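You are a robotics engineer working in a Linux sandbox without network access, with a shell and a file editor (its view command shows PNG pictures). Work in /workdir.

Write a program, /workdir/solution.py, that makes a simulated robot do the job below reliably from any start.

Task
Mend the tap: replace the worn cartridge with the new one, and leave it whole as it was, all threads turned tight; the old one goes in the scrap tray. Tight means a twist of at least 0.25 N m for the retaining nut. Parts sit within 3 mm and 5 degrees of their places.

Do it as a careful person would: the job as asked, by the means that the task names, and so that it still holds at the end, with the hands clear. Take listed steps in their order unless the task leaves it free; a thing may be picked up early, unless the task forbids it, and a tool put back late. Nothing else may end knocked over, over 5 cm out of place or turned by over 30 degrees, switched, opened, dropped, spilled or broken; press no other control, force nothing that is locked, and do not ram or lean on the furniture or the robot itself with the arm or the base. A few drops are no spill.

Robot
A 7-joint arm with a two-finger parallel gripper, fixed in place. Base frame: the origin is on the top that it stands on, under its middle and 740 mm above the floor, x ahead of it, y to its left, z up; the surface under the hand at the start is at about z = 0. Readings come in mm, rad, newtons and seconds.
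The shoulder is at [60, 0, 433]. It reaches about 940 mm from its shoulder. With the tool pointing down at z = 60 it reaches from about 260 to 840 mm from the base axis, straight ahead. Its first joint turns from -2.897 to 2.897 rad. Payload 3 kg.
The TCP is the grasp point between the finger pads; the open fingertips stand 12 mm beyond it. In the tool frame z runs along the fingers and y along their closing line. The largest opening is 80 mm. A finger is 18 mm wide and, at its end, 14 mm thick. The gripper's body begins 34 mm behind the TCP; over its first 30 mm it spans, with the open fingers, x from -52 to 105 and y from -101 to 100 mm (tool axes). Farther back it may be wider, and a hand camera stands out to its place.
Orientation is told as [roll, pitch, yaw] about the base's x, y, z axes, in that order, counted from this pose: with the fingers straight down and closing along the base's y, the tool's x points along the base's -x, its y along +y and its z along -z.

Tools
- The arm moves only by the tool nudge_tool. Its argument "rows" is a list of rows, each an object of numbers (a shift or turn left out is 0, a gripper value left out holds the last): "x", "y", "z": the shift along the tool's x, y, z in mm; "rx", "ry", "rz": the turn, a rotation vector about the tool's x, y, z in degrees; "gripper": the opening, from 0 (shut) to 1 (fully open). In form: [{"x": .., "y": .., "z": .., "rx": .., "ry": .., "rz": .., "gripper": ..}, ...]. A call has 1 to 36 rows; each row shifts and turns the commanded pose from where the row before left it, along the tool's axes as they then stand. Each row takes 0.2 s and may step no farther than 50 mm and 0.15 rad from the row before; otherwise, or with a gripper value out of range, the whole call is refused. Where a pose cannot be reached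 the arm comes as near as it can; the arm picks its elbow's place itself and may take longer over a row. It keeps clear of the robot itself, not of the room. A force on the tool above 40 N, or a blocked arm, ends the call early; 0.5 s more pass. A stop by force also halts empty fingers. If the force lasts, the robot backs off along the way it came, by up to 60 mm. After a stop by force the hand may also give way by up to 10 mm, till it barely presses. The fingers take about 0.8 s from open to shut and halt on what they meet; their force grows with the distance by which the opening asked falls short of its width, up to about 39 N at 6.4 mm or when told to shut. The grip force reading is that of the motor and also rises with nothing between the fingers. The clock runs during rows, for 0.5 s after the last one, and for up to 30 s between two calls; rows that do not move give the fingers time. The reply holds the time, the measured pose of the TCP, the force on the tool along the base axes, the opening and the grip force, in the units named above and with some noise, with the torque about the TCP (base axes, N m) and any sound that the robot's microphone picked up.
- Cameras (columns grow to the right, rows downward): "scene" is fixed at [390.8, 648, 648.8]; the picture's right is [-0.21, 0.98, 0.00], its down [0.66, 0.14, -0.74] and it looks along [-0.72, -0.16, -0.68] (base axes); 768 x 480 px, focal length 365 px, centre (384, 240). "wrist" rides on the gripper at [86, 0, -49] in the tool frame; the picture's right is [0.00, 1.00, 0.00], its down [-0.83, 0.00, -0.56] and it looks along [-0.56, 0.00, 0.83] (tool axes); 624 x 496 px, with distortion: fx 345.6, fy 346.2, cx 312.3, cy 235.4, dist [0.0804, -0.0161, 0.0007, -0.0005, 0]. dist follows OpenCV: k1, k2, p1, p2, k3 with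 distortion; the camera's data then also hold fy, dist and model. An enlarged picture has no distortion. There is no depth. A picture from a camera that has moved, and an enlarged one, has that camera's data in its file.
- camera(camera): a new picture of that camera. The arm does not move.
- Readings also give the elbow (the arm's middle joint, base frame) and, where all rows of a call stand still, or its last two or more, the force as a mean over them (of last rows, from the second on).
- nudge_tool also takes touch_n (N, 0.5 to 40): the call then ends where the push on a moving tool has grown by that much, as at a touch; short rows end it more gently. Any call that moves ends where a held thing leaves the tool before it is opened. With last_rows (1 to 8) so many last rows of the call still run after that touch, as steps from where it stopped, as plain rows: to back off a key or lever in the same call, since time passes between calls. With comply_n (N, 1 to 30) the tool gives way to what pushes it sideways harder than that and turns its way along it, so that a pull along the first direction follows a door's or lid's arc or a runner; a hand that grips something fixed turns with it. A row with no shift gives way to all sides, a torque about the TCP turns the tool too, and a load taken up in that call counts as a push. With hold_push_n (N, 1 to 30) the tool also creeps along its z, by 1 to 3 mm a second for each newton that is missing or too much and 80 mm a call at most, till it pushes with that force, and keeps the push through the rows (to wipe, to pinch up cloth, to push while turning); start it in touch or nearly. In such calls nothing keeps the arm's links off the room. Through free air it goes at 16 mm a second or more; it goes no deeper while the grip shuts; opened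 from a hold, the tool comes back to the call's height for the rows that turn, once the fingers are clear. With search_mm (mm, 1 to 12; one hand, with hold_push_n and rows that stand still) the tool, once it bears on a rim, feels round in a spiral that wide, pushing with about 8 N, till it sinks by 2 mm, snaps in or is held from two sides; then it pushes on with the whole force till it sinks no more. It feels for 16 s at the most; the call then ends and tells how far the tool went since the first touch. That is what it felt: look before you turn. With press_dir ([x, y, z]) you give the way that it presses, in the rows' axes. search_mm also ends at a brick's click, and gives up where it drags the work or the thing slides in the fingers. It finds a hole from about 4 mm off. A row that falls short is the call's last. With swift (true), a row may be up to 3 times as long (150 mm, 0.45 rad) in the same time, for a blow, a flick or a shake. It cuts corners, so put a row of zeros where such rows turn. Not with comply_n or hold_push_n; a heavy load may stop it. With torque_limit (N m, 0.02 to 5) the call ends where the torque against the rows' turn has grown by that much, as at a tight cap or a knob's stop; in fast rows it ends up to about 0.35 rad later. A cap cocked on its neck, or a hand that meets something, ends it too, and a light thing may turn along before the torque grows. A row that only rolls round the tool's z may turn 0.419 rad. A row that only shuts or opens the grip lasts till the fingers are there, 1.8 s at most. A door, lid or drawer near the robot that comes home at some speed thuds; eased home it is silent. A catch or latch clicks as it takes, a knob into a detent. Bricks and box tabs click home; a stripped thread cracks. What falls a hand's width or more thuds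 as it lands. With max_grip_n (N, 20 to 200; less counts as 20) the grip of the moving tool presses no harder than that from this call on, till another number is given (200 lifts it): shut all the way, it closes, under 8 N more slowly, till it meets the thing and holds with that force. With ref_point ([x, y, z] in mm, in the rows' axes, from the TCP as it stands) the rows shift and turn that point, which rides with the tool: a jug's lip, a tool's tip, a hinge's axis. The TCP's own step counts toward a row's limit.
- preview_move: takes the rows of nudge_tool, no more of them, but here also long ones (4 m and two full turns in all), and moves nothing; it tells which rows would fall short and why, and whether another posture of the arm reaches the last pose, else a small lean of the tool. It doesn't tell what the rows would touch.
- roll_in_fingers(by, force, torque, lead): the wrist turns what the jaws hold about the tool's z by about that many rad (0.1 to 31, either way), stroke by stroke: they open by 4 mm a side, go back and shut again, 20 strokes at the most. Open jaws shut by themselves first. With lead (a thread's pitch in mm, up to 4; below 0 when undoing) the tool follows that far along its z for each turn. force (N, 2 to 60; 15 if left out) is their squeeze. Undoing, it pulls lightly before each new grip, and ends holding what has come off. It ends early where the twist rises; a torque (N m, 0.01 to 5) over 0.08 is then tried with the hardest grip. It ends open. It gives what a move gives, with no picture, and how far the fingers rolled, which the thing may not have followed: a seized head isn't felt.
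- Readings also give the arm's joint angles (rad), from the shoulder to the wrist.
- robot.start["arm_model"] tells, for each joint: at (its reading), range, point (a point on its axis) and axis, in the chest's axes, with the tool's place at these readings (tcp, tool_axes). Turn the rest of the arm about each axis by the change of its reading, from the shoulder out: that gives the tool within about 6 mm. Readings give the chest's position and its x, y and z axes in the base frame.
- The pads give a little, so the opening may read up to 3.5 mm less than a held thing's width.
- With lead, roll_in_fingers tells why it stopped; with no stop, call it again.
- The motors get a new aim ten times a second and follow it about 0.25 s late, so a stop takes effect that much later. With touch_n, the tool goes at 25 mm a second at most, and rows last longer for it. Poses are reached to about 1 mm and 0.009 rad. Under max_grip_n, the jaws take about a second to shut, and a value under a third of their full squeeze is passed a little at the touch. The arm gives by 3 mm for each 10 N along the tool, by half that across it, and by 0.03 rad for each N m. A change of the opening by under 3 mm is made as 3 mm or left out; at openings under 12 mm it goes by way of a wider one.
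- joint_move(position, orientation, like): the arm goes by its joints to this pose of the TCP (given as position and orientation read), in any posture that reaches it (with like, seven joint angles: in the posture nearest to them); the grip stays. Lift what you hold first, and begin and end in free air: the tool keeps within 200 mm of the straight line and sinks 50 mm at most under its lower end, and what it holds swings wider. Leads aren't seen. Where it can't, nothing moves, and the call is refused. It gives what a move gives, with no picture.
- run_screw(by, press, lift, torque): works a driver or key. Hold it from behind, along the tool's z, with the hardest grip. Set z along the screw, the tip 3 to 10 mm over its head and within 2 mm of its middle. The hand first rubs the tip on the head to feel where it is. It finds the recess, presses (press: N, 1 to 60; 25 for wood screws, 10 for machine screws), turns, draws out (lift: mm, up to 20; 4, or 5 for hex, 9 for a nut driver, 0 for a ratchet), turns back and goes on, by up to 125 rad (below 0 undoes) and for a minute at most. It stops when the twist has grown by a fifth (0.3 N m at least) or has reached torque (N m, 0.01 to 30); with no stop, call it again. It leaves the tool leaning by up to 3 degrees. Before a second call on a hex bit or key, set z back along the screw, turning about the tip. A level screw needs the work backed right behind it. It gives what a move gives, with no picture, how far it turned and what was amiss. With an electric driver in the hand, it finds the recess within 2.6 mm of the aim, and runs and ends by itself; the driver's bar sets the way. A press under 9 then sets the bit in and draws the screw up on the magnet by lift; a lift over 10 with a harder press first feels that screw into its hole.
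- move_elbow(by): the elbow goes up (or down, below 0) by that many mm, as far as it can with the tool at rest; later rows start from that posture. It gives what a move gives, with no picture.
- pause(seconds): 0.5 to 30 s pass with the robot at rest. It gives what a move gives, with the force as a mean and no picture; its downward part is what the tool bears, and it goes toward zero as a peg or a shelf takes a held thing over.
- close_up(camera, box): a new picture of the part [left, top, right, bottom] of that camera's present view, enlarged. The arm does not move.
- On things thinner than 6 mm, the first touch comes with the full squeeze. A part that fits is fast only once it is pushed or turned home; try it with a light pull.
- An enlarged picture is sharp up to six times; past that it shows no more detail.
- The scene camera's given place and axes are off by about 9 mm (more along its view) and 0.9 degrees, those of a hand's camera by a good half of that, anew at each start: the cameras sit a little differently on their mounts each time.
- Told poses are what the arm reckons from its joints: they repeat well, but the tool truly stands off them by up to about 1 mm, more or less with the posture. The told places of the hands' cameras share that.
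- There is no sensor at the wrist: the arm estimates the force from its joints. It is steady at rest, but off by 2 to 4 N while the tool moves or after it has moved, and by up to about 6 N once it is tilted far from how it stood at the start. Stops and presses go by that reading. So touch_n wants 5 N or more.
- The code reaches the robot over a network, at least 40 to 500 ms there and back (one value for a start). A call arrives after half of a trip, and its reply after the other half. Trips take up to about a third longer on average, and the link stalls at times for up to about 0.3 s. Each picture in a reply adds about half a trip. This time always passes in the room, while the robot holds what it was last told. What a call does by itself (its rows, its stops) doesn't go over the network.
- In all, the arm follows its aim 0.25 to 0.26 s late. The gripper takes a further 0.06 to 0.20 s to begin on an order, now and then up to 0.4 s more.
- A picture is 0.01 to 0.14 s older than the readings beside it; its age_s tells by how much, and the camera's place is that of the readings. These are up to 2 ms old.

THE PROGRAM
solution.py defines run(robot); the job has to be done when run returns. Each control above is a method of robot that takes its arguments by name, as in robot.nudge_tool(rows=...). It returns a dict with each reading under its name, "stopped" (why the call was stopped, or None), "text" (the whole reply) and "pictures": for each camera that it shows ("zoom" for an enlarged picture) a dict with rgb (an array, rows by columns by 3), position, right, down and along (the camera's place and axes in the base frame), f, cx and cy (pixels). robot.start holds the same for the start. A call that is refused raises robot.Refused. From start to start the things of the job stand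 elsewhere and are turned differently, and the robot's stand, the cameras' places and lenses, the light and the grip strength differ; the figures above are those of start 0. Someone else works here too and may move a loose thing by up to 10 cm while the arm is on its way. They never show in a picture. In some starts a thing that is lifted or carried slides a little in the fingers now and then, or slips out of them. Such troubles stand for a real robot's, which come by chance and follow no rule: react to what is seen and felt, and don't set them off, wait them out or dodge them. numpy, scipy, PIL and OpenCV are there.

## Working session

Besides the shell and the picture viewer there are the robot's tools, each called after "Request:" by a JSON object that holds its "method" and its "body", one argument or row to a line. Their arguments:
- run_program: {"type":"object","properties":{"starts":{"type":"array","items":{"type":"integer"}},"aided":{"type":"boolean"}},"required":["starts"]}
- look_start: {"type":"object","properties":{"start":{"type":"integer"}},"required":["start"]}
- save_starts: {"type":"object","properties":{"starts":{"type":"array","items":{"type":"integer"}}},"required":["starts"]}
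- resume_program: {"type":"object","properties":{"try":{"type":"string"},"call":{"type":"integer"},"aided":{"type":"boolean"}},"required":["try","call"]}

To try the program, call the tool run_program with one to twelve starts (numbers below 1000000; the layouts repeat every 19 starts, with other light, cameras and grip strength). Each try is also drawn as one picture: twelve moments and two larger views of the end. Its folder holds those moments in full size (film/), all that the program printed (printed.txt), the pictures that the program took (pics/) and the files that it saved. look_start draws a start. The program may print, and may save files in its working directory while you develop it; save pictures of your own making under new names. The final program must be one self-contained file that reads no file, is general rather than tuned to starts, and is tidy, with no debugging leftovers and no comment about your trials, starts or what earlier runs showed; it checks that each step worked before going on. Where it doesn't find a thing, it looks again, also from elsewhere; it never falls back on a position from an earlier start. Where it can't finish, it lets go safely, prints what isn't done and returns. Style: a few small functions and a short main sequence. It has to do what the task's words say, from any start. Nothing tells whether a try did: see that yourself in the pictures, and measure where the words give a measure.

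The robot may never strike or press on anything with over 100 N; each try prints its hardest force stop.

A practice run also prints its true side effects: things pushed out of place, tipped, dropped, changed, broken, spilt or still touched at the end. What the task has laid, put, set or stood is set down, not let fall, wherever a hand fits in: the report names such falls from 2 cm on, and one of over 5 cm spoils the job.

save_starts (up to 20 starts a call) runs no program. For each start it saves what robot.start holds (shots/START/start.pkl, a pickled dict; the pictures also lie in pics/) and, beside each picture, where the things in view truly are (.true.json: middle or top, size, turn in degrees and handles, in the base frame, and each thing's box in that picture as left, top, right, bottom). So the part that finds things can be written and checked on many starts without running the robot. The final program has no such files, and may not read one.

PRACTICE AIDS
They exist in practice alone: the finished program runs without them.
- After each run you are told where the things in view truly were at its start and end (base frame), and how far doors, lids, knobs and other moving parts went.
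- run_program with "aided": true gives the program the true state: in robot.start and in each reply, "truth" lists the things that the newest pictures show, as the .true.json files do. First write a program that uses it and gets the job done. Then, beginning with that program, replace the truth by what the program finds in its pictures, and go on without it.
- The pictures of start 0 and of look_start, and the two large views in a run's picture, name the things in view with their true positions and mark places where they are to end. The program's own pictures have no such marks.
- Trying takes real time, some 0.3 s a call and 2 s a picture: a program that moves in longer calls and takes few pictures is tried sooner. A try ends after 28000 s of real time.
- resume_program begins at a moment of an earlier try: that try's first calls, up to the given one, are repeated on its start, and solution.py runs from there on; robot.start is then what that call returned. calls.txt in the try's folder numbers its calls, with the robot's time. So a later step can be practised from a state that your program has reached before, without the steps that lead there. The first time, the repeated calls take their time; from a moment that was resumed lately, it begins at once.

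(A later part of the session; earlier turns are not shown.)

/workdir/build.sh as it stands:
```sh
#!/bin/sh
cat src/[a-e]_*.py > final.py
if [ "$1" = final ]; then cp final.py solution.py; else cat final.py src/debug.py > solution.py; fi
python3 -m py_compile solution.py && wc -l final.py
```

View /workdir/runs/038_start104/film.png

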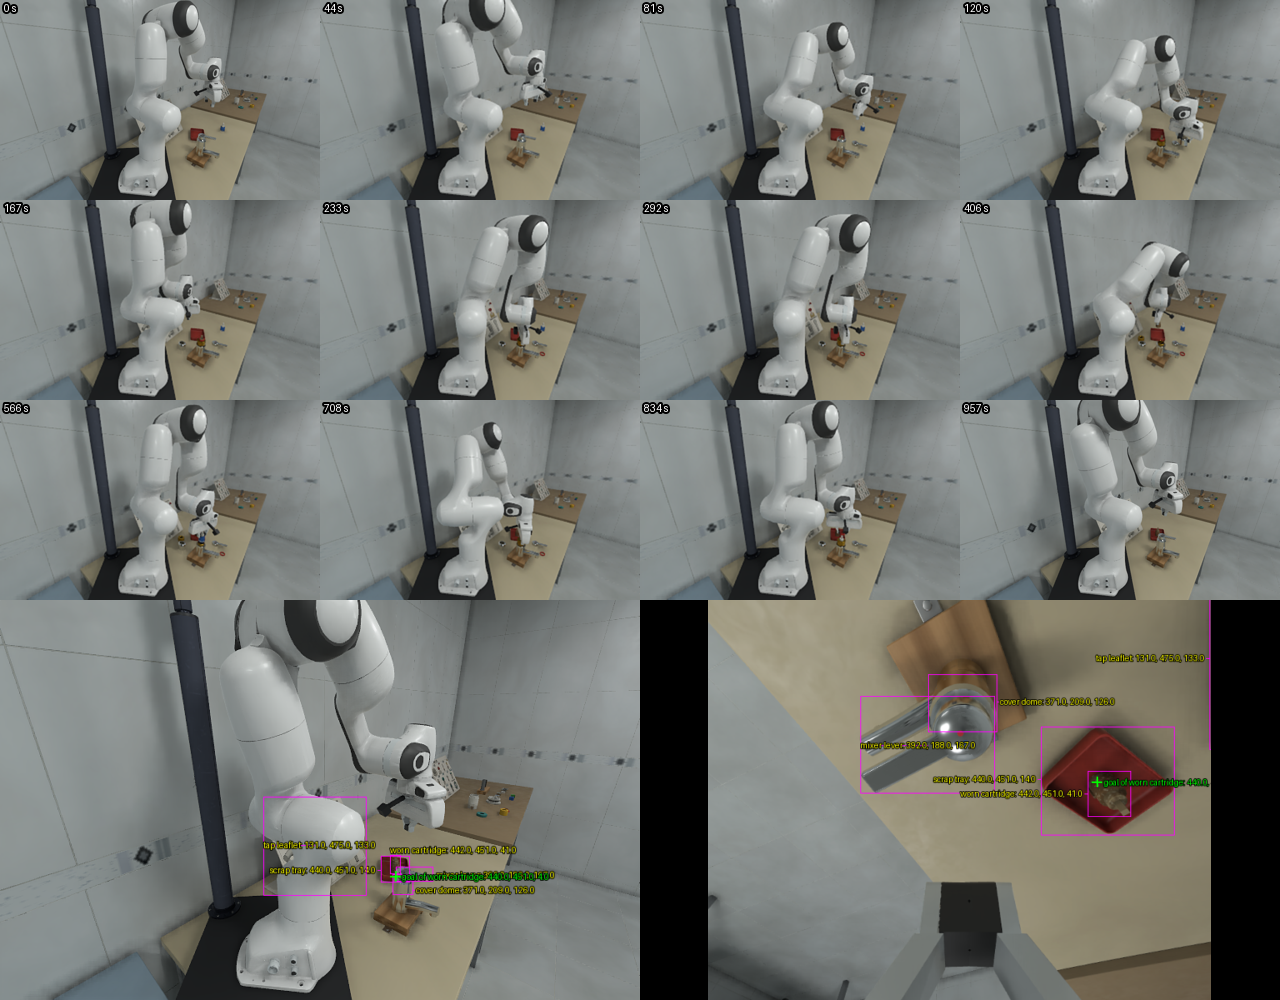

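```bash
cd /workdir && ls runs/038_start114 && head -c 1500 runs/038_start114/calls.txt && cat runs/038_start114/printed.txt && ls runs/038_start114/pics | head -5
```

```text
calls.txt
film
film.png
pics
printed.txt
solution.py
1 1.3 s move_elbow
2 2.5 s nudge_tool
3 2.8 s close_up
4 3.3 s close_up
5 3.8 s close_up
6 8.0 s nudge_tool
7 8.3 s close_up
8 9.8 s nudge_tool
9 10.2 s close_up
10 13.6 s nudge_tool
11 13.9 s close_up
12 15.4 s nudge_tool
13 15.8 s close_up
14 18.0 s nudge_tool
15 18.3 s close_up
16 21.6 s nudge_tool
17 22.0 s close_up
18 24.1 s nudge_tool
19 24.4 s close_up
20 26.0 s nudge_tool
21 26.3 s close_up
22 28.3 s nudge_tool
23 28.6 s close_up
24 30.1 s nudge_tool
25 37.9 s nudge_tool
26 38.2 s close_up
27 39.8 s move_elbow
28 43.4 s nudge_tool
29 43.7 s close_up
30 47.0 s nudge_tool
31 47.3 s close_up
32 50.7 s nudge_tool
33 51.0 s close_up
34 53.1 s nudge_tool
35 56.1 s nudge_tool
36 57.1 s nudge_tool
37 59.5 s nudge_tool
38 60.5 s nudge_tool
39 62.1 s nudge_tool
40 64.1 s nudge_tool
41 65.1 s nudge_tool
42 65.4 s close_up
43 66.5 s preview_move
44 68.8 s nudge_tool
45 69.0 s close_up
46 69.5 s close_up
47 71.9 s nudge_tool
48 75.5 s nudge_tool
49 78.5 s nudge_tool
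50 79.9 s nudge_tool
51 81.7 s nudge_tool
52 83.9 s nudge_tool
53 85.3 s nudge_tool
54 88.9 s nudge_tool
55 90.3 s nudge_tool
56 92.6 s nudge_tool
57 93.6 s nudge_tool
58 95.7 s nudge_tool
59 97.7 s nudge_tool
60 99.1 s nudge_tool
61 99.5 s close_up
62 100.5 s preview_move
63 101.0 s preview_move
64 103.0 s nudge_tool
65 103.4 s close_up
66 103.8 s close_up
67 106.1 s nudge_tool
68 109.7 s nudge_tool
69 112.8 s nudge_tool
70 114.2 s nudge_tool
71 115.8 s nudge_tool
72 117.8 s nudge_tool
73 119.6 s nudge_tool
74 121.6 sTrying again, as the nut does not turn.
Trying again, as the limiter ring has been moved.
000_scene.json
000_scene.png
000_wrist.json
000_wrist.png
003_zoom.json
```

```bash
cd /workdir && ./build.sh
```

```text
1338 final.py
```

Request:
{"method": "run_program", "body": {
  "starts": [104,105,112,114],
  "aided": true
}}

```text
start 104: the program ran to its end; ended at 732 s after 420 calls; force stops 0; side effects: none; picture: runs/039_start104/film.png
truly, at the start (base frame, mm): new cartridge middle [689.0, 513.0, 37.0], turned 20.0 degrees; cover dome middle [371.0, 209.0, 126.0], turned 45.0 degrees; mixer lever middle [392.0, 188.0, 167.0], turned 45.0 degrees; scrap tray top [440.0, 451.0, 4.0], turned -107.0 degrees; scrap tray middle [440.0, 451.0, 14.0], turned -107.0 degrees; tap leaflet middle [131.0, 475.0, 133.0], turned 45.0 degrees
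truly, at the end (base frame, mm): cover dome middle [371.0, 209.0, 126.0], turned 45.0 degrees; mixer lever middle [392.0, 188.0, 167.0], turned 44.0 degrees; worn cartridge middle [439.0, 451.0, 41.0], turned -34.0 degrees; scrap tray top [440.0, 451.0, 4.0], turned -107.0 degrees; scrap tray middle [440.0, 451.0, 14.0], turned -107.0 degrees; tap leaflet middle [131.0, 475.0, 133.0], turned 45.0 degrees
360 Trying again, as the new cartridge does not lie right in the fingers.
returned

start 105: the program ran to its end; ended at 842 s after 480 calls; force stops 2, the hardest at 40 N; side effects: none; picture: runs/039_start105/film.png
truly, at the start (base frame, mm): new cartridge middle [293.0, -473.0, 37.0], turned 16.0 degrees; cover dome middle [209.0, -300.0, 126.0], turned -45.0 degrees; mixer lever middle [188.0, -321.0, 167.0], turned -45.0 degrees; scrap tray top [475.0, -407.0, 4.0], turned -129.0 degrees
truly, at the end (base frame, mm): cover dome middle [209.0, -300.0, 126.0], turned -51.0 degrees; mixer lever middle [188.0, -320.0, 167.0], turned -47.0 degrees; worn cartridge middle [475.0, -407.0, 41.0], turned -76.0 degrees; scrap tray top [475.0, -407.0, 4.0], turned -129.0 degrees; tap leaflet middle [474.0, -109.0, 133.0], turned -50.0 degrees; scrap tray middle [475.0, -407.0, 14.0], turned -129.0 degrees
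74 Trying again, as a part slipped out of the fingers.
653 Trying again, as the dome has been moved.
returned

start 112: the program ran to its end; ended at 670 s after 419 calls; force stops 1, the hardest at 40 N; side effects: none; picture: runs/039_start112/film.png
truly, at the start (base frame, mm): new cartridge middle [270.0, 493.0, 37.0], turned -136.0 degrees; cover dome middle [214.0, 360.0, 126.0], turned 90.0 degrees; mixer lever middle [244.0, 360.0, 167.0], turned 90.0 degrees; scrap tray top [116.0, 509.0, 4.0], turned 76.0 degrees
truly, at the end (base frame, mm): cover dome middle [214.0, 360.0, 126.0], turned 90.0 degrees; mixer lever middle [244.0, 359.0, 167.0], turned 88.0 degrees; worn cartridge middle [117.0, 512.0, 41.0], turned 135.0 degrees; scrap tray top [116.0, 509.0, 4.0], turned 76.0 degrees; scrap tray middle [116.0, 509.0, 14.0], turned 76.0 degrees; tap leaflet middle [-128.0, 434.0, 133.0], turned 90.0 degrees
63 Trying again, as a part slipped out of the fingers.
returned

start 114: the program ran to its end; ended at 759 s after 415 calls; force stops 1, the hardest at 40 N; side effects: none; picture: runs/039_start114/film.png
truly, at the start (base frame, mm): new cartridge middle [-4.0, 545.0, 37.0], turned 126.0 degrees; cover dome middle [114.0, 360.0, 126.0], turned 90.0 degrees; mixer lever middle [144.0, 360.0, 167.0], turned 90.0 degrees; scrap tray top [80.0, 736.0, 4.0], turned -31.0 degrees; tap leaflet middle [-213.0, 575.0, 133.0], turned 105.0 degrees
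truly, at the end (base frame, mm): cover dome middle [114.0, 360.0, 126.0], turned 91.0 degrees; mixer lever middle [144.0, 360.0, 167.0], turned 90.0 degrees; worn cartridge middle [76.0, 726.0, 41.0], turned 23.0 degrees; scrap tray top [80.0, 736.0, 4.0], turned -31.0 degrees
618 Trying again, as the dome has been moved.
returned
```

```bash
cd /workdir && for s in 105 114; do echo == $s; grep -o "^ *[0-9.]* \|| dome \[[^]]*\] y-*[0-9]* t[0-9]*\|> do(.*" runs/039_start$s/log.txt | awk '/^ *[0-9.]+ $/{t=$1;next}{print t,$0}' ; done | cut -c1-90; ./lq 039_start105 640 770 190
```

```text
== 105
4.7 | dome [209.0, -300.0, 126.0] y-45 t0
4.7  
4.7  
10.2  
11.9  
15.4  
17.1  
19.5  
23.0  
25.3  
27.0  
29.1  
49.0 > do(lever)
148.5 > do(dome)
161.8 | dome [209.0, -299.0, 202.0] y-45 t0
169.2 | dome [385.0, -556.0, 201.0] y-32 t1
183.8 > do(limiter ring)
196.1 | dome [384.0, -555.0, 22.0] y-33 t0
218.6 > do(retaining nut)
336.3 > do(worn cartridge)
376.9 > do(new cartridge)
458.8 > do(retaining nut)
601.3 > do(limiter ring)
643.9 > do(dome)
653.1 | dome [388.0, -487.0, 22.0] y-33 t0
754.4 | dome [388.0, -487.0, 203.0] y-33 t0
757.6 | dome [209.0, -300.0, 203.0] y-51 t1
761.0 | dome [209.0, -299.0, 170.0] y-51 t1
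781.7 | dome [209.0, -300.0, 126.0] y-51 t0
786.2 > do(lever)
== 114
2.5 | dome [114.0, 360.0, 126.0] y90 t0
2.5  
2.5  
8.1  
10.0  
13.9  
16.0  
18.8  
22.5  
25.2  
27.1  
29.5  
51.9 > do(lever)
85.8 > do(dome)
100.7 | dome [114.0, 360.0, 199.0] y91 t0
105.5 | dome [219.0, 494.0, 199.0] y99 t1
105.5 | dome [219.0, 494.0, 199.0] y99 t1
120.1 > do(limiter ring)
132.4 | dome [225.0, 499.0, 22.0] y100 t0
152.5 > do(retaining nut)
279.9 > do(worn cartridge)
320.7 > do(new cartridge)
407.9 > do(retaining nut)
565.0 > do(limiter ring)
609.0 > do(dome)
671.3 | dome [224.0, 499.0, 202.0] y100 t0
674.1 | dome [113.0, 360.0, 202.0] y91 t1
677.8 | dome [114.0, 361.0, 169.0] y91 t0
700.4 | dome [114.0, 360.0, 126.0] y91 t0
705.0 > do(lever)
 643.9 < fit((pic369, pic372), ring = (2.64, M[ 208.65 -299.05 136.73 -135.03 0. 0. ])
 643.9 > do(dome)
 643.9 > pick_up(dome)
 643.9 #373 preview ok
 643.9 < choose_grip(dome) = [ 384.74 -554.87 28.5 3.13 0. 0. ]
 653.1 #378 pic | dome [388.0, -487.0, 22.0] y-33 t0 z0.0
 653.1 < fit((pic378), dome = (0.12, M[ 385.36 -551.2 0. -116.87 0. 0. ])
 653.1 !! the dome has been moved.
 658.4 > examine(dome, [ 384.74 -554.87 0. ])
 675.7 < recognise(pic392, dome, [ 384.74 -554.87 0. ]) = (0.43, M[ 421.75 -571.2 22.39 105.92 -59.07 -15.11]) cpu 11
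 703.0 > examine(dome, [ 395. -495. 0.])
 720.1 < recognise(pic414, dome, [ 395. -495. 0.]) = (4.14, M[ 388. -486.48 0.2 -117.5 -0.06 0.02]) cpu 13
 720.1 > pick_up(dome)
 720.1 #415 preview ok
 720.1 < choose_grip(dome) = [ 388. -486.48 28.5 43.13 0. 0. ]
 745.4 < fit((pic420), dome = (4.03, M[ 388.26 -486.04 0. -116.87 0. 0. ])
 754.4 > insert(dome)
 754.4 #426 pic | dome [388.0, -487.0, 203.0] y-33 t0 z180.0
 754.4 < fit((pic426), dome = (2.98, M[ 388.89 -485.18 179.96 -116.82 0.3 -0.21])
 754.4 < fit((pic426), dome = (2.98, M[ 388.89 -485.18 179.96 -116.82 0.3 -0.21])
 754.4 < measure(dome) = True M[ 0.03 -0.02 -28.1 -159.9 0.1 -0.57]
 757.6 #428 pic | dome [209.0, -300.0, 203.0] y-51 t1 z180.0
 757.6 < fit((pic428), dome = (2.79, M[ 209.93 -299.25 180.58 -134.82 -0.05 0.69])
 757.6 < fit((pic428), dome = (2.79, M[ 209.93 -299.25 180.58 -134.82 -0.05 0.69])
 757.6 < measure(dome) = True M[ 0.04 -0.15 -28.09 -159.9 -0.03 -0.59]
 761.0 #431 pic | dome [209.0, -299.0, 170.0] y-51 t1 z148.0
 761.0 < fit((pic431), dome = (3.14, M[ 209.56 -298.54 148.11 -134.81 -0.07 0.64])
 761.0 < fit((pic431), dome = (3.14, M[ 209.56 -298.54 148.11 -134.81 -0.07 0.64])
 761.0 < measure(dome) = True M[ 0.05 -0.16 -28.06 -159.9 -0.05 -0.61]
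```

```bash
cd /workdir && ./lg 039_start105 148 184 210
```

```text
 148.5 #90 nudge_7 [ 383.9 -272.2 236.9 60.2 0.8 -0.5] F [-0.6, -2.1, -0.3] Tz 0.06 gap 59.8 q3 0.3 e-1 
 148.5 > do(dome)
 148.5 > take_off(dome)
 148.5 > hover(dome, M[ 209.66 -298.9 104. -135.03 0. 0. ], [ 209.66 -298.9 132.5 -18.4 0. 0. ])
 149.8 #91 nudge_2 [ 383.9 -272.3 236.6 60.1 0.8 -0.5] F [-0.6, -2.1, -0.1] Tz 0.05 gap 71.9 q3 0.3 e-1 
 152.8 #92 nudge_11 [ 209. -299.5 235.5 -18.6 -0.1 -0.2] F [0.1, -2.0, 1.1] Tz 0.03 gap 71.9 q3 0.1 e7 
 154.1 #93 nudge_3 [ 209.9 -299.8 176. -18.4 -0. -0.1] F [-1.7, -1.1, 0.0] Tz 0.01 gap 71.9 q3 0.1 e-1 
 154.1 > grasp(dome, M[ 209.66 -298.9 104. -135.03 0. 0. ], [ 209.66 -298.9 132.5 -18.4 0. 0. ])
 156.4 #94 nudge_2 {'touch_n': 10} [ 209.1 -299.2 136.1 -18.4 -0. -0.1] F [-1.1, -0.7, 1.4] Tz 0.09 gap 71.9 q3 0.0 e-9 
 157.3 #95 nudge_1 {'touch_n': 10} [ 209.1 -299.4 134.6 -18.4 -0. -0.1] F [-0.2, -0.3, 1.2] Tz 0.06 gap 71.9 q3 0.0 e-8 
 158.6 #96 nudge_2 [ 209.9 -300. 134.3 -18.4 0. 0. ] F [-0.1, -0.6, 1.0] Tz 0.08 gap 55.2 q3 0.0 e-8 
 160.5 #97 nudge_6 [ 209.5 -299.8 147.7 -18.4 0.1 -0. ] F [0.7, -2.4, 0.5] Tz -0.02 gap 55.2 q3 0.1 e-8 {'heard': 'pop'}
 161.8 #98 nudge_3 [ 209.7 -299.6 210.1 -18.4 0.1 -0. ] F [-0.9, -0.5, -0.5] Tz 0.01 gap 55.2 q3 0.2 e6 
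 161.8 > set_down(dome, arr, 3)
 161.8 #99 pic | nut [209.0, -300.0, 122.0] y-45 t0 z108.0 | dome [209.0, -299.0, 202.0] y-45 t0 z180.0 | lever [375.0, -299.0, 15.0] y-18 t0 z0.0
 161.8 < fit((pic99), dome, M[ 209.63 -298.3 179.64 -134.94 0.07 0.21]) = (2.78, M[ 210.32 -298.7 179.71 -134.94 -0.29 -0.5 ])
 161.8 < fit((pic99), dome, M[ 209.63 -298.3 179.64 -134.94 0.07 0.21]) = (2.78, M[ 210.32 -298.7 179.71 -134.94 -0.29 -0.5 ])
 161.8 < measure(dome) = True M[ 0.03 -0.17 -28.44 -116.64 -0.11 -0.78]
 161.8 #100 preview ok
 161.8 #101 preview ok
 161.8 #102 preview ok
 161.8 #103 preview ok
 161.8 #104 preview ok
 161.8 #105 preview ok
 161.8 #106 preview ok
 161.8 < choose_spot(dome, arr) = ([ 385. -555. 0.], _) cpu 2
 169.2 #107 nudge_10 [ 385.7 -556.4 208.6 -0.1 0.2 1. ] F [-1.0, -1.8, -0.5] Tz 0.05 gap 54.6 q3 0.2 e-26 
 169.2 #108 pic | dome [385.0, -556.0, 201.0] y-32 t1 z178.0
 169.2 < glance() = True [ 474.51 -408.11 0. 51.34 -0. 0. ]
 169.2 #109 pic
 169.2 < fit((pic109), dome, M[ 384.66 -554.85 178.55 -116.7 0.03 0.37]) = (2.93, M[ 385.05 -554.79 178.18 -116.7 0.11 0.36])
 169.2 < fit((pic109), dome, M[ 384.66 -554.85 178.55 -116.7 0.03 0.37]) = (2.93, M[ 385.05 -554.79 178.18 -116.7 0.11 0.36])
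 169.2 < measure(dome) = True M[ 0.03 -0.11 -28.58 -116.64 -0.03 -0.79]
 171.8 #110 nudge_4 [ 385. -556.2 110. -0.1 0.1 0.9] F [-1.4, -2.7, 0.0] Tz -0.03 gap 54.6 q3 0.1 e-26 
 175.4 #111 nudge_3 {'touch_n': 8} [ 385.2 -555.8 39. -0.1 0.2 1. ] F [-0.5, -2.0, 1.2] Tz 0.1 gap 54.6 q3 0.1 e-25 
 178.6 #112 nudge_16 {'touch_n': 5} [ 385.3 -556.3 30.4 -0.2 0.2 0.9] F [-1.1, -1.0, 0.9] Tz 0.05 gap 54.6 q3 0.1 e-29 STOP 13: touch
 178.6 < settled(dome, M[ 384.74 -554.87 0.13 -116.87 0.14 0.13]) = M[ 384.74 -554.87 0. -116.87 0. 0. ]
 178.6 > let_go()
 180.1 #113 nudge_2 [ 384.8 -555.7 30.3 -0.1 0.2 0.9] F [-0.5, -1.6, -0.7] Tz 0.05 gap 70.7 q3 0.1 e-28 
 180.1 > draw_back()
 181.9 #114 nudge_5 [ 386.2 -555.5 90.2 -0.1 0.1 0.9] F [-0.5, -2.6, -0.9] Tz -0.03 gap 70.7 q3 0.1 e-29 
 183.8 #115 nudge_6 [ 386.1 -554.8 237.1 -0.1 0.1 0.9] F [-0.3, -2.0, 1.7] Tz -0.06 gap 70.7 q3 0.2 e-24 
 183.8 > do(ring)
 183.8 > take_off(ring)
 183.8 > hover(ring, M[ 209.66 -298.9 136. -135.03 0. 0. ], [ 209.66 -298.9 149.3 -18.4 0. 0. ])
```

```bash
cd /workdir && sed -n 75,190p runs/038_start114/calls.txt | awk '{printf "%s:%s:%s  ", $1,$2,substr($4,1,5)} END{print ""}'; ./lg 039_start114 152 280 170 | grep -v "fit(\|preview" | head -60
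```

```text
75:123.0:nudge  76:124.5:nudge  77:125.5:nudge  78:127.1:nudge  79:129.1:nudge  80:130.3:nudge  81:130.6:close  82:132.2:previ  83:133.0:previ  84:135.8:nudge  85:136.2:close  86:136.6:close  87:138.7:nudge  88:142.3:nudge  89:145.1:nudge  90:146.5:nudge  91:148.1:nudge  92:150.3:nudge  93:151.7:nudge  94:155.3:nudge  95:156.8:nudge  96:158.5:nudge  97:159.5:nudge  98:161.1:nudge  99:163.7:nudge  100:165.6:nudge  101:168.2:nudge  102:169.2:nudge  103:170.8:nudge  104:173.4:nudge  105:175.2:nudge  106:177.8:nudge  107:178.8:nudge  108:180.9:nudge  109:183.6:nudge  110:185.4:nudge  111:188.0:nudge  112:189.1:nudge  113:191.0:nudge  114:193.7:nudge  115:195.5:nudge  116:198.1:nudge  117:199.1:nudge  118:201.0:nudge  119:203.6:nudge  120:205.9:nudge  121:208.6:nudge  122:209.6:nudge  123:211.7:nudge  124:214.3:nudge  125:216.1:nudge  126:218.7:nudge  127:219.7:nudge  128:221.6:nudge  129:224.2:nudge  130:226.4:nudge  131:229.1:nudge  132:230.1:nudge  133:232.2:nudge  134:234.8:nudge  135:236.4:nudge  136:237.5:nudge  137:239.3:nudge  138:241.9:nudge  139:242.9:nudge  140:244.8:nudge  141:247.4:nudge  142:250.1:nudge  143:251.1:nudge  144:252.9:nudge  145:255.5:nudge  146:256.5:nudge  147:258.4:nudge  148:259.6:nudge  149:260.8:nudge  150:262.1:nudge  151:263.5:nudge  152:265.3:nudge  153:266.6:nudge  154:267.8:nudge  155:268.1:close  156:268.7:close  157:271.6:nudge  158:271.9:close  159:272.4:close  160:275.4:nudge  161:275.7:close  162:276.2:close  163:298.9:nudge  164:304.1:nudge  165:305.5:nudge  166:307.2:nudge  167:308.3:nudge  168:310.4:nudge  169:313.0:nudge  170:315.6:nudge  171:317.2:nudge  172:317.6:close  173:319.6:previ  174:320.9:previ  175:322.7:previ  176:324.5:move_  177:327.9:nudge  178:328.3:close  179:328.8:close  180:330.9:nudge  181:334.5:nudge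  182:337.8:nudge  183:339.2:nudge  184:341.0:nudge  185:343.0:nudge  186:344.6:nudge  187:345.9:move_  188:348.4:nudge  189:349.6:nudge  190:352.6:nudge  
 152.5 #94 nudge_7 [ -4.8 388.2 236.4 135.3 0.1 -0.1] F [0.2, -0.4, -2.5] Tz 0.04 gap 47.6 q3 -0.0 e0 
 152.5 > do(nut)
 152.5 > take_off(nut)
 152.5 > hover(nut, M[113.91 361.09 108. -0.24 0. 0. ], [113.91 361.09 133.5 36.51 -0. 0. ])
 153.9 #95 nudge_2 [ -4.8 388.6 236.4 135.3 0.1 -0.1] F [0.2, -0.4, -2.0] Tz 0.09 gap 65.6 q3 -0.0 e0 
 157.5 #96 nudge_14 [113.8 360.2 236.5 36.2 0.2 -0. ] F [0.7, -1.5, -0.3] Tz 0.02 gap 65.6 q3 -0.1 e-5 
 158.9 #97 nudge_3 [114.2 359.4 162. 36.4 -0.1 0.1] F [1.2, -0.4, 0.4] Tz 0.13 gap 65.6 q3 -0.1 e6 
 158.9 > grasp(nut, M[113.91 361.09 108. -0.24 0. 0. ], [113.91 361.09 133.5 36.51 -0. 0. ])
 160.7 #98 nudge_1 {'touch_n': 10} [112.6 359.9 138.2 36.4 0. 0. ] F [-0.6, 0.5, 0.9] Tz 0.18 gap 65.6 q3 -0.0 e7 
 161.7 #99 nudge_1 {'touch_n': 10} [113.4 361.1 135.5 36.4 0. 0. ] F [-1.5, -0.2, 0.2] Tz 0.22 gap 65.6 q3 -0.0 e7 
 163.6 #100 nudge_2 [114.5 360.1 135.1 36.2 0. 0. ] F [-1.5, 0.2, 0.6] Tz 0.07 gap 48.6 q3 -0.0 e6 
 163.6 > unscrew(0.00)
 166.2 #101 nudge_9 [113.9 359.8 136. 216.8 -0. -0.2] F [0.2, -3.7, 3.6] Tz 0.3 gap 48.6 q3 0.4 e-71 
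 166.2 > bite(0.75, -45)
 168.0 #102 nudge_2 [113.9 359.7 135.9 217. -0.1 -0.2] F [0.2, 0.4, -1.0] Tz 0.26 gap 60.6 q3 0.4 e-71 
 170.6 #103 nudge_9 [114.1 360.6 135.4 35.7 0. 0.2] F [1.2, -0.4, -1.7] Tz 0.04 gap 60.6 q3 -0.0 e5 
 171.6 #104 nudge_1 [113.9 360.4 135.9 36.8 -0.1 0.1] F [1.6, -0.6, -2.1] Tz 0.13 gap 60.6 q3 -0.0 e5 
 173.2 #105 nudge_2 [114.3 360.1 135.8 36.7 -0.1 0.1] F [4.9, -2.8, -0.8] Tz 0.06 gap 48.5 q3 -0.0 e5 
 175.8 #106 nudge_9 [113.9 360. 136.5 217.1 -0.2 -0. ] F [3.2, -4.9, -1.3] Tz 0.13 gap 48.5 q3 0.5 e-72 
 175.8 > bite(1.50, -45)
 178.1 #107 nudge_2 [113.9 360. 136.5 217.4 -0.3 -0. ] F [1.7, 0.0, -2.6] Tz 0.13 gap 60.5 q3 0.5 e-72 
 180.7 #108 nudge_9 [114.2 360.3 135.7 35.5 0.1 0.1] F [0.3, 0.3, -1.6] Tz 0.17 gap 60.5 q3 -0.0 e2 
 181.7 #109 nudge_1 [113.9 360.3 136.5 36.5 0.1 0.1] F [-0.7, 0.1, -2.0] Tz 0.01 gap 60.5 q3 -0.0 e2 
 183.3 #110 nudge_2 [113.6 359.3 136.4 36.4 -0. 0. ] F [0.2, -3.8, -0.6] Tz 0.01 gap 48.4 q3 -0.0 e2 
 185.9 #111 nudge_9 [114.8 360.5 137. 216.6 0.1 -0.1] F [5.0, -0.7, -2.0] Tz -0.05 gap 48.4 q3 0.5 e-76 
 185.9 > bite(2.25, -45)
 187.4 #112 nudge_2 [113.7 360.3 137.1 216.6 0.1 -0.1] F [2.9, 0.2, -1.7] Tz -0.04 gap 60.4 q3 0.5 e-77 
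 189.9 #113 nudge_9 [113.5 360.1 137.1 36.1 0.3 0.2] F [0.3, -0.1, -1.1] Tz 0.13 gap 60.4 q3 0.0 e1 
 191.0 #114 nudge_1 [113.5 360.3 137.7 36.7 -0.3 0.2] F [-0.1, 0.6, -2.6] Tz 0.1 gap 60.4 q3 -0.0 e2 
 193.1 #115 nudge_2 [114. 359.8 137.7 36.6 -0.2 -0. ] F [-0.5, -1.9, -1.3] Tz 0.1 gap 48.4 q3 -0.0 e2 
 195.7 #116 nudge_9 [114.5 360.1 138.6 216.4 0.2 -0. ] F [1.6, -1.1, 2.9] Tz 0.07 gap 48.4 q3 0.5 e-73 
 195.7 > bite(3.00, -45)
 197.5 #117 nudge_2 [114.5 360.1 138.6 216.4 0. 0. ] F [2.0, 0.2, -2.2] Tz 0.06 gap 60.4 q3 0.5 e-73 
 200.1 #118 nudge_9 [113.8 360.1 137.7 36.2 -0.1 -0.1] F [0.3, -1.7, -1.2] Tz 0.11 gap 60.4 q3 -0.0 e0 
 201.1 #119 nudge_1 [113.9 360.3 137.8 36.7 -0.1 -0.1] F [0.2, -1.8, -1.4] Tz 0.06 gap 60.4 q3 -0.0 e0 
 203.0 #120 nudge_2 [114.2 359.8 137.7 36.5 -0.3 -0.1] F [3.1, -4.5, -0.6] Tz 0.07 gap 48.4 q3 -0.0 e0 
 205.6 #121 nudge_9 [114.1 360.1 138.6 216.8 0.2 -0.1] F [3.5, -4.6, -0.7] Tz -0.03 gap 48.4 q3 0.5 e-77 
 205.6 > bite(3.75, -45)
 207.4 #122 nudge_2 [114.1 360.1 138.6 216.8 0.2 -0.1] F [-0.1, -0.7, -1.9] Tz 0.03 gap 60.4 q3 0.5 e-77 
 210.0 #123 nudge_9 [113.3 360.8 137.7 36.1 0.1 0.1] F [0.5, 0.0, -1.6] Tz 0.08 gap 60.4 q3 0.0 e-2 
 211.0 #124 nudge_1 [113.2 360.6 139.3 36.6 0. 0. ] F [0.6, -0.6, -1.7] Tz 0.08 gap 60.4 q3 0.0 e-3 
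 212.6 #125 nudge_2 [113.9 359.9 139. 36.4 -0.2 -0. ] F [3.3, -2.7, -0.4] Tz 0.19 gap 48.4 q3 0.0 e-2 
 215.2 #126 nudge_9 [114.4 360.3 139.8 216.7 0.1 -0.1] F [2.8, -0.8, 3.1] Tz -0.01 gap 48.4 q3 0.5 e-79 
 215.2 > bite(4.50, -45)
 217.1 #127 nudge_2 [114.4 360.3 139.8 216.6 0.1 -0.1] F [-0.6, 0.9, -1.2] Tz -0.03 gap 60.4 q3 0.5 e-79 
 219.7 #128 nudge_9 [113.5 360.7 138.8 36.1 -0.3 0.2] F [2.1, 0.0, -2.2] Tz 0.11 gap 60.4 q3 0.0 e-6 
 220.7 #129 nudge_1 [113.5 360.6 139.2 36.6 -0.2 0.1] F [2.2, -0.1, -2.2] Tz 0.1 gap 60.4 q3 0.0 e-6 
 222.1 #130 nudge_2 [114.1 360.2 140.1 36.5 -0.2 0. ] F [5.5, -0.1, -3.0] Tz 0.08 gap 48.4 q3 0.0 e-5 
 224.7 #131 nudge_9 [114. 360.1 140.7 216.8 0.2 -0.1] F [4.0, -1.3, 3.8] Tz 0.1 gap 48.4 q3 0.5 e-79 
 224.7 > bite(5.25, -45)
 226.5 #132 nudge_2 [114. 360.1 140.7 217.1 0.2 -0. ] F [0.5, -0.5, -0.3] Tz 0.15 gap 60.4 q3 0.5 e-80 
 229.2 #133 nudge_9 [113. 360.1 139.4 35.8 0.1 0.2] F [-0.7, -1.3, -1.9] Tz 0.04 gap 60.4 q3 0.1 e-7 
 230.2 #134 nudge_1 [113.1 360.1 139.9 36.4 0.1 0.2] F [-0.2, -1.1, -1.7] Tz 0.05 gap 60.4 q3 0.1 e-7 
 232.2 #135 nudge_2 [113.8 359.6 140.7 36.7 -0.4 0.2] F [-0.6, -4.0, -1.5] Tz 0.08 gap 48.4 q3 0.1 e-7 
 234.9 #136 nudge_9 [114.7 360.4 141.2 216.9 0.1 -0.1] F [3.1, -1.1, 1.9] Tz 0.06 gap 48.4 q3 0.6 e-81 
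 236.4 #137 nudge_9 {'touch_n': 8} [114.7 360.4 141.2 216.9 -0.1 -0.1] F [3.8, -0.3, -0.6] Tz 0.16 gap 48.4 q3 0.6 e-82 STOP 4: touch
 237.5 #138 nudge_1 [114.7 360.4 141.1 216.4 -0.1 -0.1] F [6.0, -1.1, 0.0] Tz 0.11 gap 48.4 q3 0.6 e-81 
 237.5 > bite(6.00, -45)
 239.3 #139 nudge_2 [114.7 360.4 141.1 216.4 -0.1 -0.1] F [0.4, -0.2, -0.8] Tz 0.07 gap 60.4 q3 0.6 e-81 
 241.9 #140 nudge_9 [112.8 360.4 141. 36.2 -0.2 0.3] F [0.2, 0.0, -0.7] Tz 0.08 gap 60.4 q3 0.1 e-8 
```

```bash
cd /workdir && cat > solution.py <<'EOF'
def run(robot):
    print(robot.start["text"][:900])
    robot.close_up(camera="wrist", box=[160, 180, 470, 430])
EOF
```

```text
(no output)
```

Request:
{"method": "resume_program", "body": {
  "try": "038_start114",
  "call": 148
}}

```text
start 114: the program ran to its end; ended at 260 s after 1 calls; force stops 1, the hardest at 40 N; side effects: tap nut is still touched; picture: runs/040_start114/film.png
truly, at the start (base frame, mm): new cartridge middle [-4.0, 545.0, 37.0], turned 126.0 degrees; cover dome middle [114.0, 360.0, 126.0], turned 90.0 degrees; mixer lever middle [144.0, 360.0, 167.0], turned 90.0 degrees; scrap tray top [80.0, 736.0, 4.0], turned -31.0 degrees; tap leaflet middle [-213.0, 575.0, 133.0], turned 105.0 degrees
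truly, at the end (base frame, mm): new cartridge middle [-4.0, 545.0, 37.0], turned 126.0 degrees; limiter ring middle [-5.0, 389.0, 5.0], turned 99.0 degrees; retaining nut middle [114.0, 360.0, 128.0], turned -85.0 degrees; cover dome middle [220.0, 494.0, 22.0], turned 102.0 degrees; mixer lever middle [167.0, 546.0, 15.0], turned 135.0 degrees; worn cartridge middle [115.0, 360.0, 129.0], turned 90.0 degrees; scrap tray top [80.0, 736.0, 4.0], turned -31.0 degrees; tap leaflet middle [-213.0, 575.0, 133.0], turned 105.0 degrees; scrap tray middle [80.0, 736.0, 14.0], turned -31.0 degrees
time_s: 259.6
position: [116.7, 362.5, 140.4]
orientation: [0.0, 0.0, 0.822]
ft_force: [-0.3, -1.5, -1.7]
torque: [0.06, -0.06, 0.04]
finger_gap: 49.1
gripper_force: 32.6
joint angles: [1.218, 0.246, 0.129, 2.786, -0.276, 0.117, 0.798]
elbow: [103.9, 151.0, 719.8]
joints allow a turn about the tool's z of: [2.269, -5.061]
chest position: [0.1, 0.0, 433.0]
chest axes: [[1.0, 0.0, 0.0], [0.0, 1.0, 0.0], [0.0, 0.0, 1.0]]
stops so far: 1, the hardest at 40 N
stopped in row 2: the force on the tool passed its limit at 40 N (the readings are from after the stop); the commanded pose is now the measured one
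```

```bash
cd /workdir && ./build.sh >/dev/null; for s in 104 105 112 114; do echo == $s; grep "torque_limit" runs/039_start$s/log.txt | tail -4 | sed 's/  */ /g' | cut -c1-230; grep -o "| nut \[[^]]*\] y-*[0-9]* t[0-9]* z[0-9.]*" runs/039_start$s/log.txt | sed -n '1p;$p'; done
```

```text
== 104
 539.0 #305 nudge_9 {'torque_limit': 0.4} [371.4 208.9 136.8 -11.6 -0. -0.1] F [6.4, 0.5, 0.5] Tz -0.05 gap 48.3 q3 -0.2 e37 
 556.4 #310 nudge_36 {'torque_limit': 0.4} [371.6 208.9 135.2 -11. 0. 0. ] F [6.6, -0.4, 0.7] Tz 0.05 gap 48.5 q3 -0.2 e37 
 565.3 #315 nudge_36 {'torque_limit': 0.4} [369.6 209.8 136.1 154.6 0. 0. ] F [0.8, -1.8, 1.2] Tz -0.26 gap 48.3 q3 0.2 e-38 stopped in row 4: the torque grew by the amount asked; the commanded pose is now the measured one 
 571.7 #320 nudge_36 {'torque_limit': 0.4} [371.2 209. 134.8 165.7 -0. -0.1] F [2.0, -1.6, 1.0] Tz -0.2 gap 49.0 q3 0.3 e-43 stopped in row 3: the torque grew by the amount asked; the commanded pose is now the measured one 
| nut [371.0, 209.0, 122.0] y45 t0 z108.0
| nut [371.0, 209.0, 122.0] y-177 t0 z108.0
== 105
 558.5 #321 nudge_9 {'torque_limit': 0.4} [ 209.5 -299.8 137. -108.6 -0.2 0.1] F [-2.0, -1.7, 0.9] Tz -0.01 gap 49.3 q3 -0.2 e42 
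 573.7 #326 nudge_36 {'torque_limit': 0.4} [ 209.6 -300. 135.7 -108.2 -0.2 -0.1] F [-1.7, -0.5, 1.0] Tz 0.14 gap 49.3 q3 -0.2 e40 
 584.0 #331 nudge_36 {'torque_limit': 0.4} [ 209.6 -300.2 136.7 46.8 0. 0. ] F [-1.5, -2.3, -1.3] Tz -0.25 gap 48.4 q3 0.1 e-19 stopped in row 7: the torque grew by the amount asked; the commanded pose is now the measured one 
 591.2 #336 nudge_36 {'torque_limit': 0.4} [ 209.4 -300.3 135.9 67. -0.2 0.1] F [-0.9, -2.7, 0.2] Tz -0.08 gap 48.7 q3 0.1 e-26 stopped in row 3: the torque grew by the amount asked; the commanded pose is now the measured one 
| nut [209.0, -300.0, 122.0] y-45 t0 z108.0
| nut [209.0, -300.0, 122.0] y103 t0 z108.0
== 112
 500.4 #308 nudge_9 {'torque_limit': 0.4} [214.6 360.1 136.3 21.4 0.1 -0.1] F [3.7, 3.4, -0.4] Tz 0.13 gap 48.4 q3 -0.5 e88 
 518.5 #313 nudge_36 {'torque_limit': 0.4} [215. 360. 135.8 21.6 0.1 -0.2] F [3.0, 3.0, 0.8] Tz 0.12 gap 48.4 q3 -0.5 e89 
 527.1 #318 nudge_36 {'torque_limit': 0.4} [212.8 359.9 135.9 177.8 0. 0.2] F [-0.8, 0.7, -1.6] Tz -0.36 gap 48.4 q3 -0.1 e13 stopped in row 6: the torque grew by the amount asked; the commanded pose is now the measured one 
 532.7 #323 nudge_36 {'torque_limit': 0.4} [214. 360. 135.9 199.6 0. 0. ] F [1.9, 0.7, 0.7] Tz 0.22 gap 48.4 q3 -0.0 e0 stopped in row 3: the torque grew by the amount asked; the commanded pose is now the measured one 
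| nut [214.0, 360.0, 122.0] y90 t0 z108.0
| nut [214.0, 360.0, 122.0] y-103 t0 z108.0
== 114
 522.0 #282 nudge_36 {'torque_limit': 0.4} [114.3 359.7 136.6 36.4 -0.1 0.2] F [-0.2, 0.5, 0.7] Tz 0.0 gap 48.4 q3 -0.2 e42 
 531.0 #287 nudge_36 {'torque_limit': 0.4} [113.6 359.9 135.2 195.9 -0. 0.1] F [-0.6, 0.1, 0.5] Tz -0.35 gap 48.5 q3 0.1 e-25 stopped in row 5: the torque grew by the amount asked; the commanded pose is now the measured one 
 545.7 #292 nudge_36 {'torque_limit': 0.4} [114.3 359.9 136.1 76.1 0.2 -0.1] F [-0.8, 0.0, -0.8] Tz 0.05 gap 48.8 q3 -0.1 e22 stopped in row 30: the torque grew by the amount asked; the commanded pose is now the measured one 
 553.3 #297 nudge_36 {'torque_limit': 0.4} [114.5 360.3 136. 215.4 0.2 -0. ] F [3.0, -2.3, -1.6] Tz 0.0 gap 48.5 q3 0.2 e-37 stopped in row 2: the torque grew by the amount asked; the commanded pose is now the measured one 
| nut [114.0, 360.0, 122.0] y90 t0 z108.0
| nut [114.0, 360.0, 122.0] y-111 t0 z108.0
```

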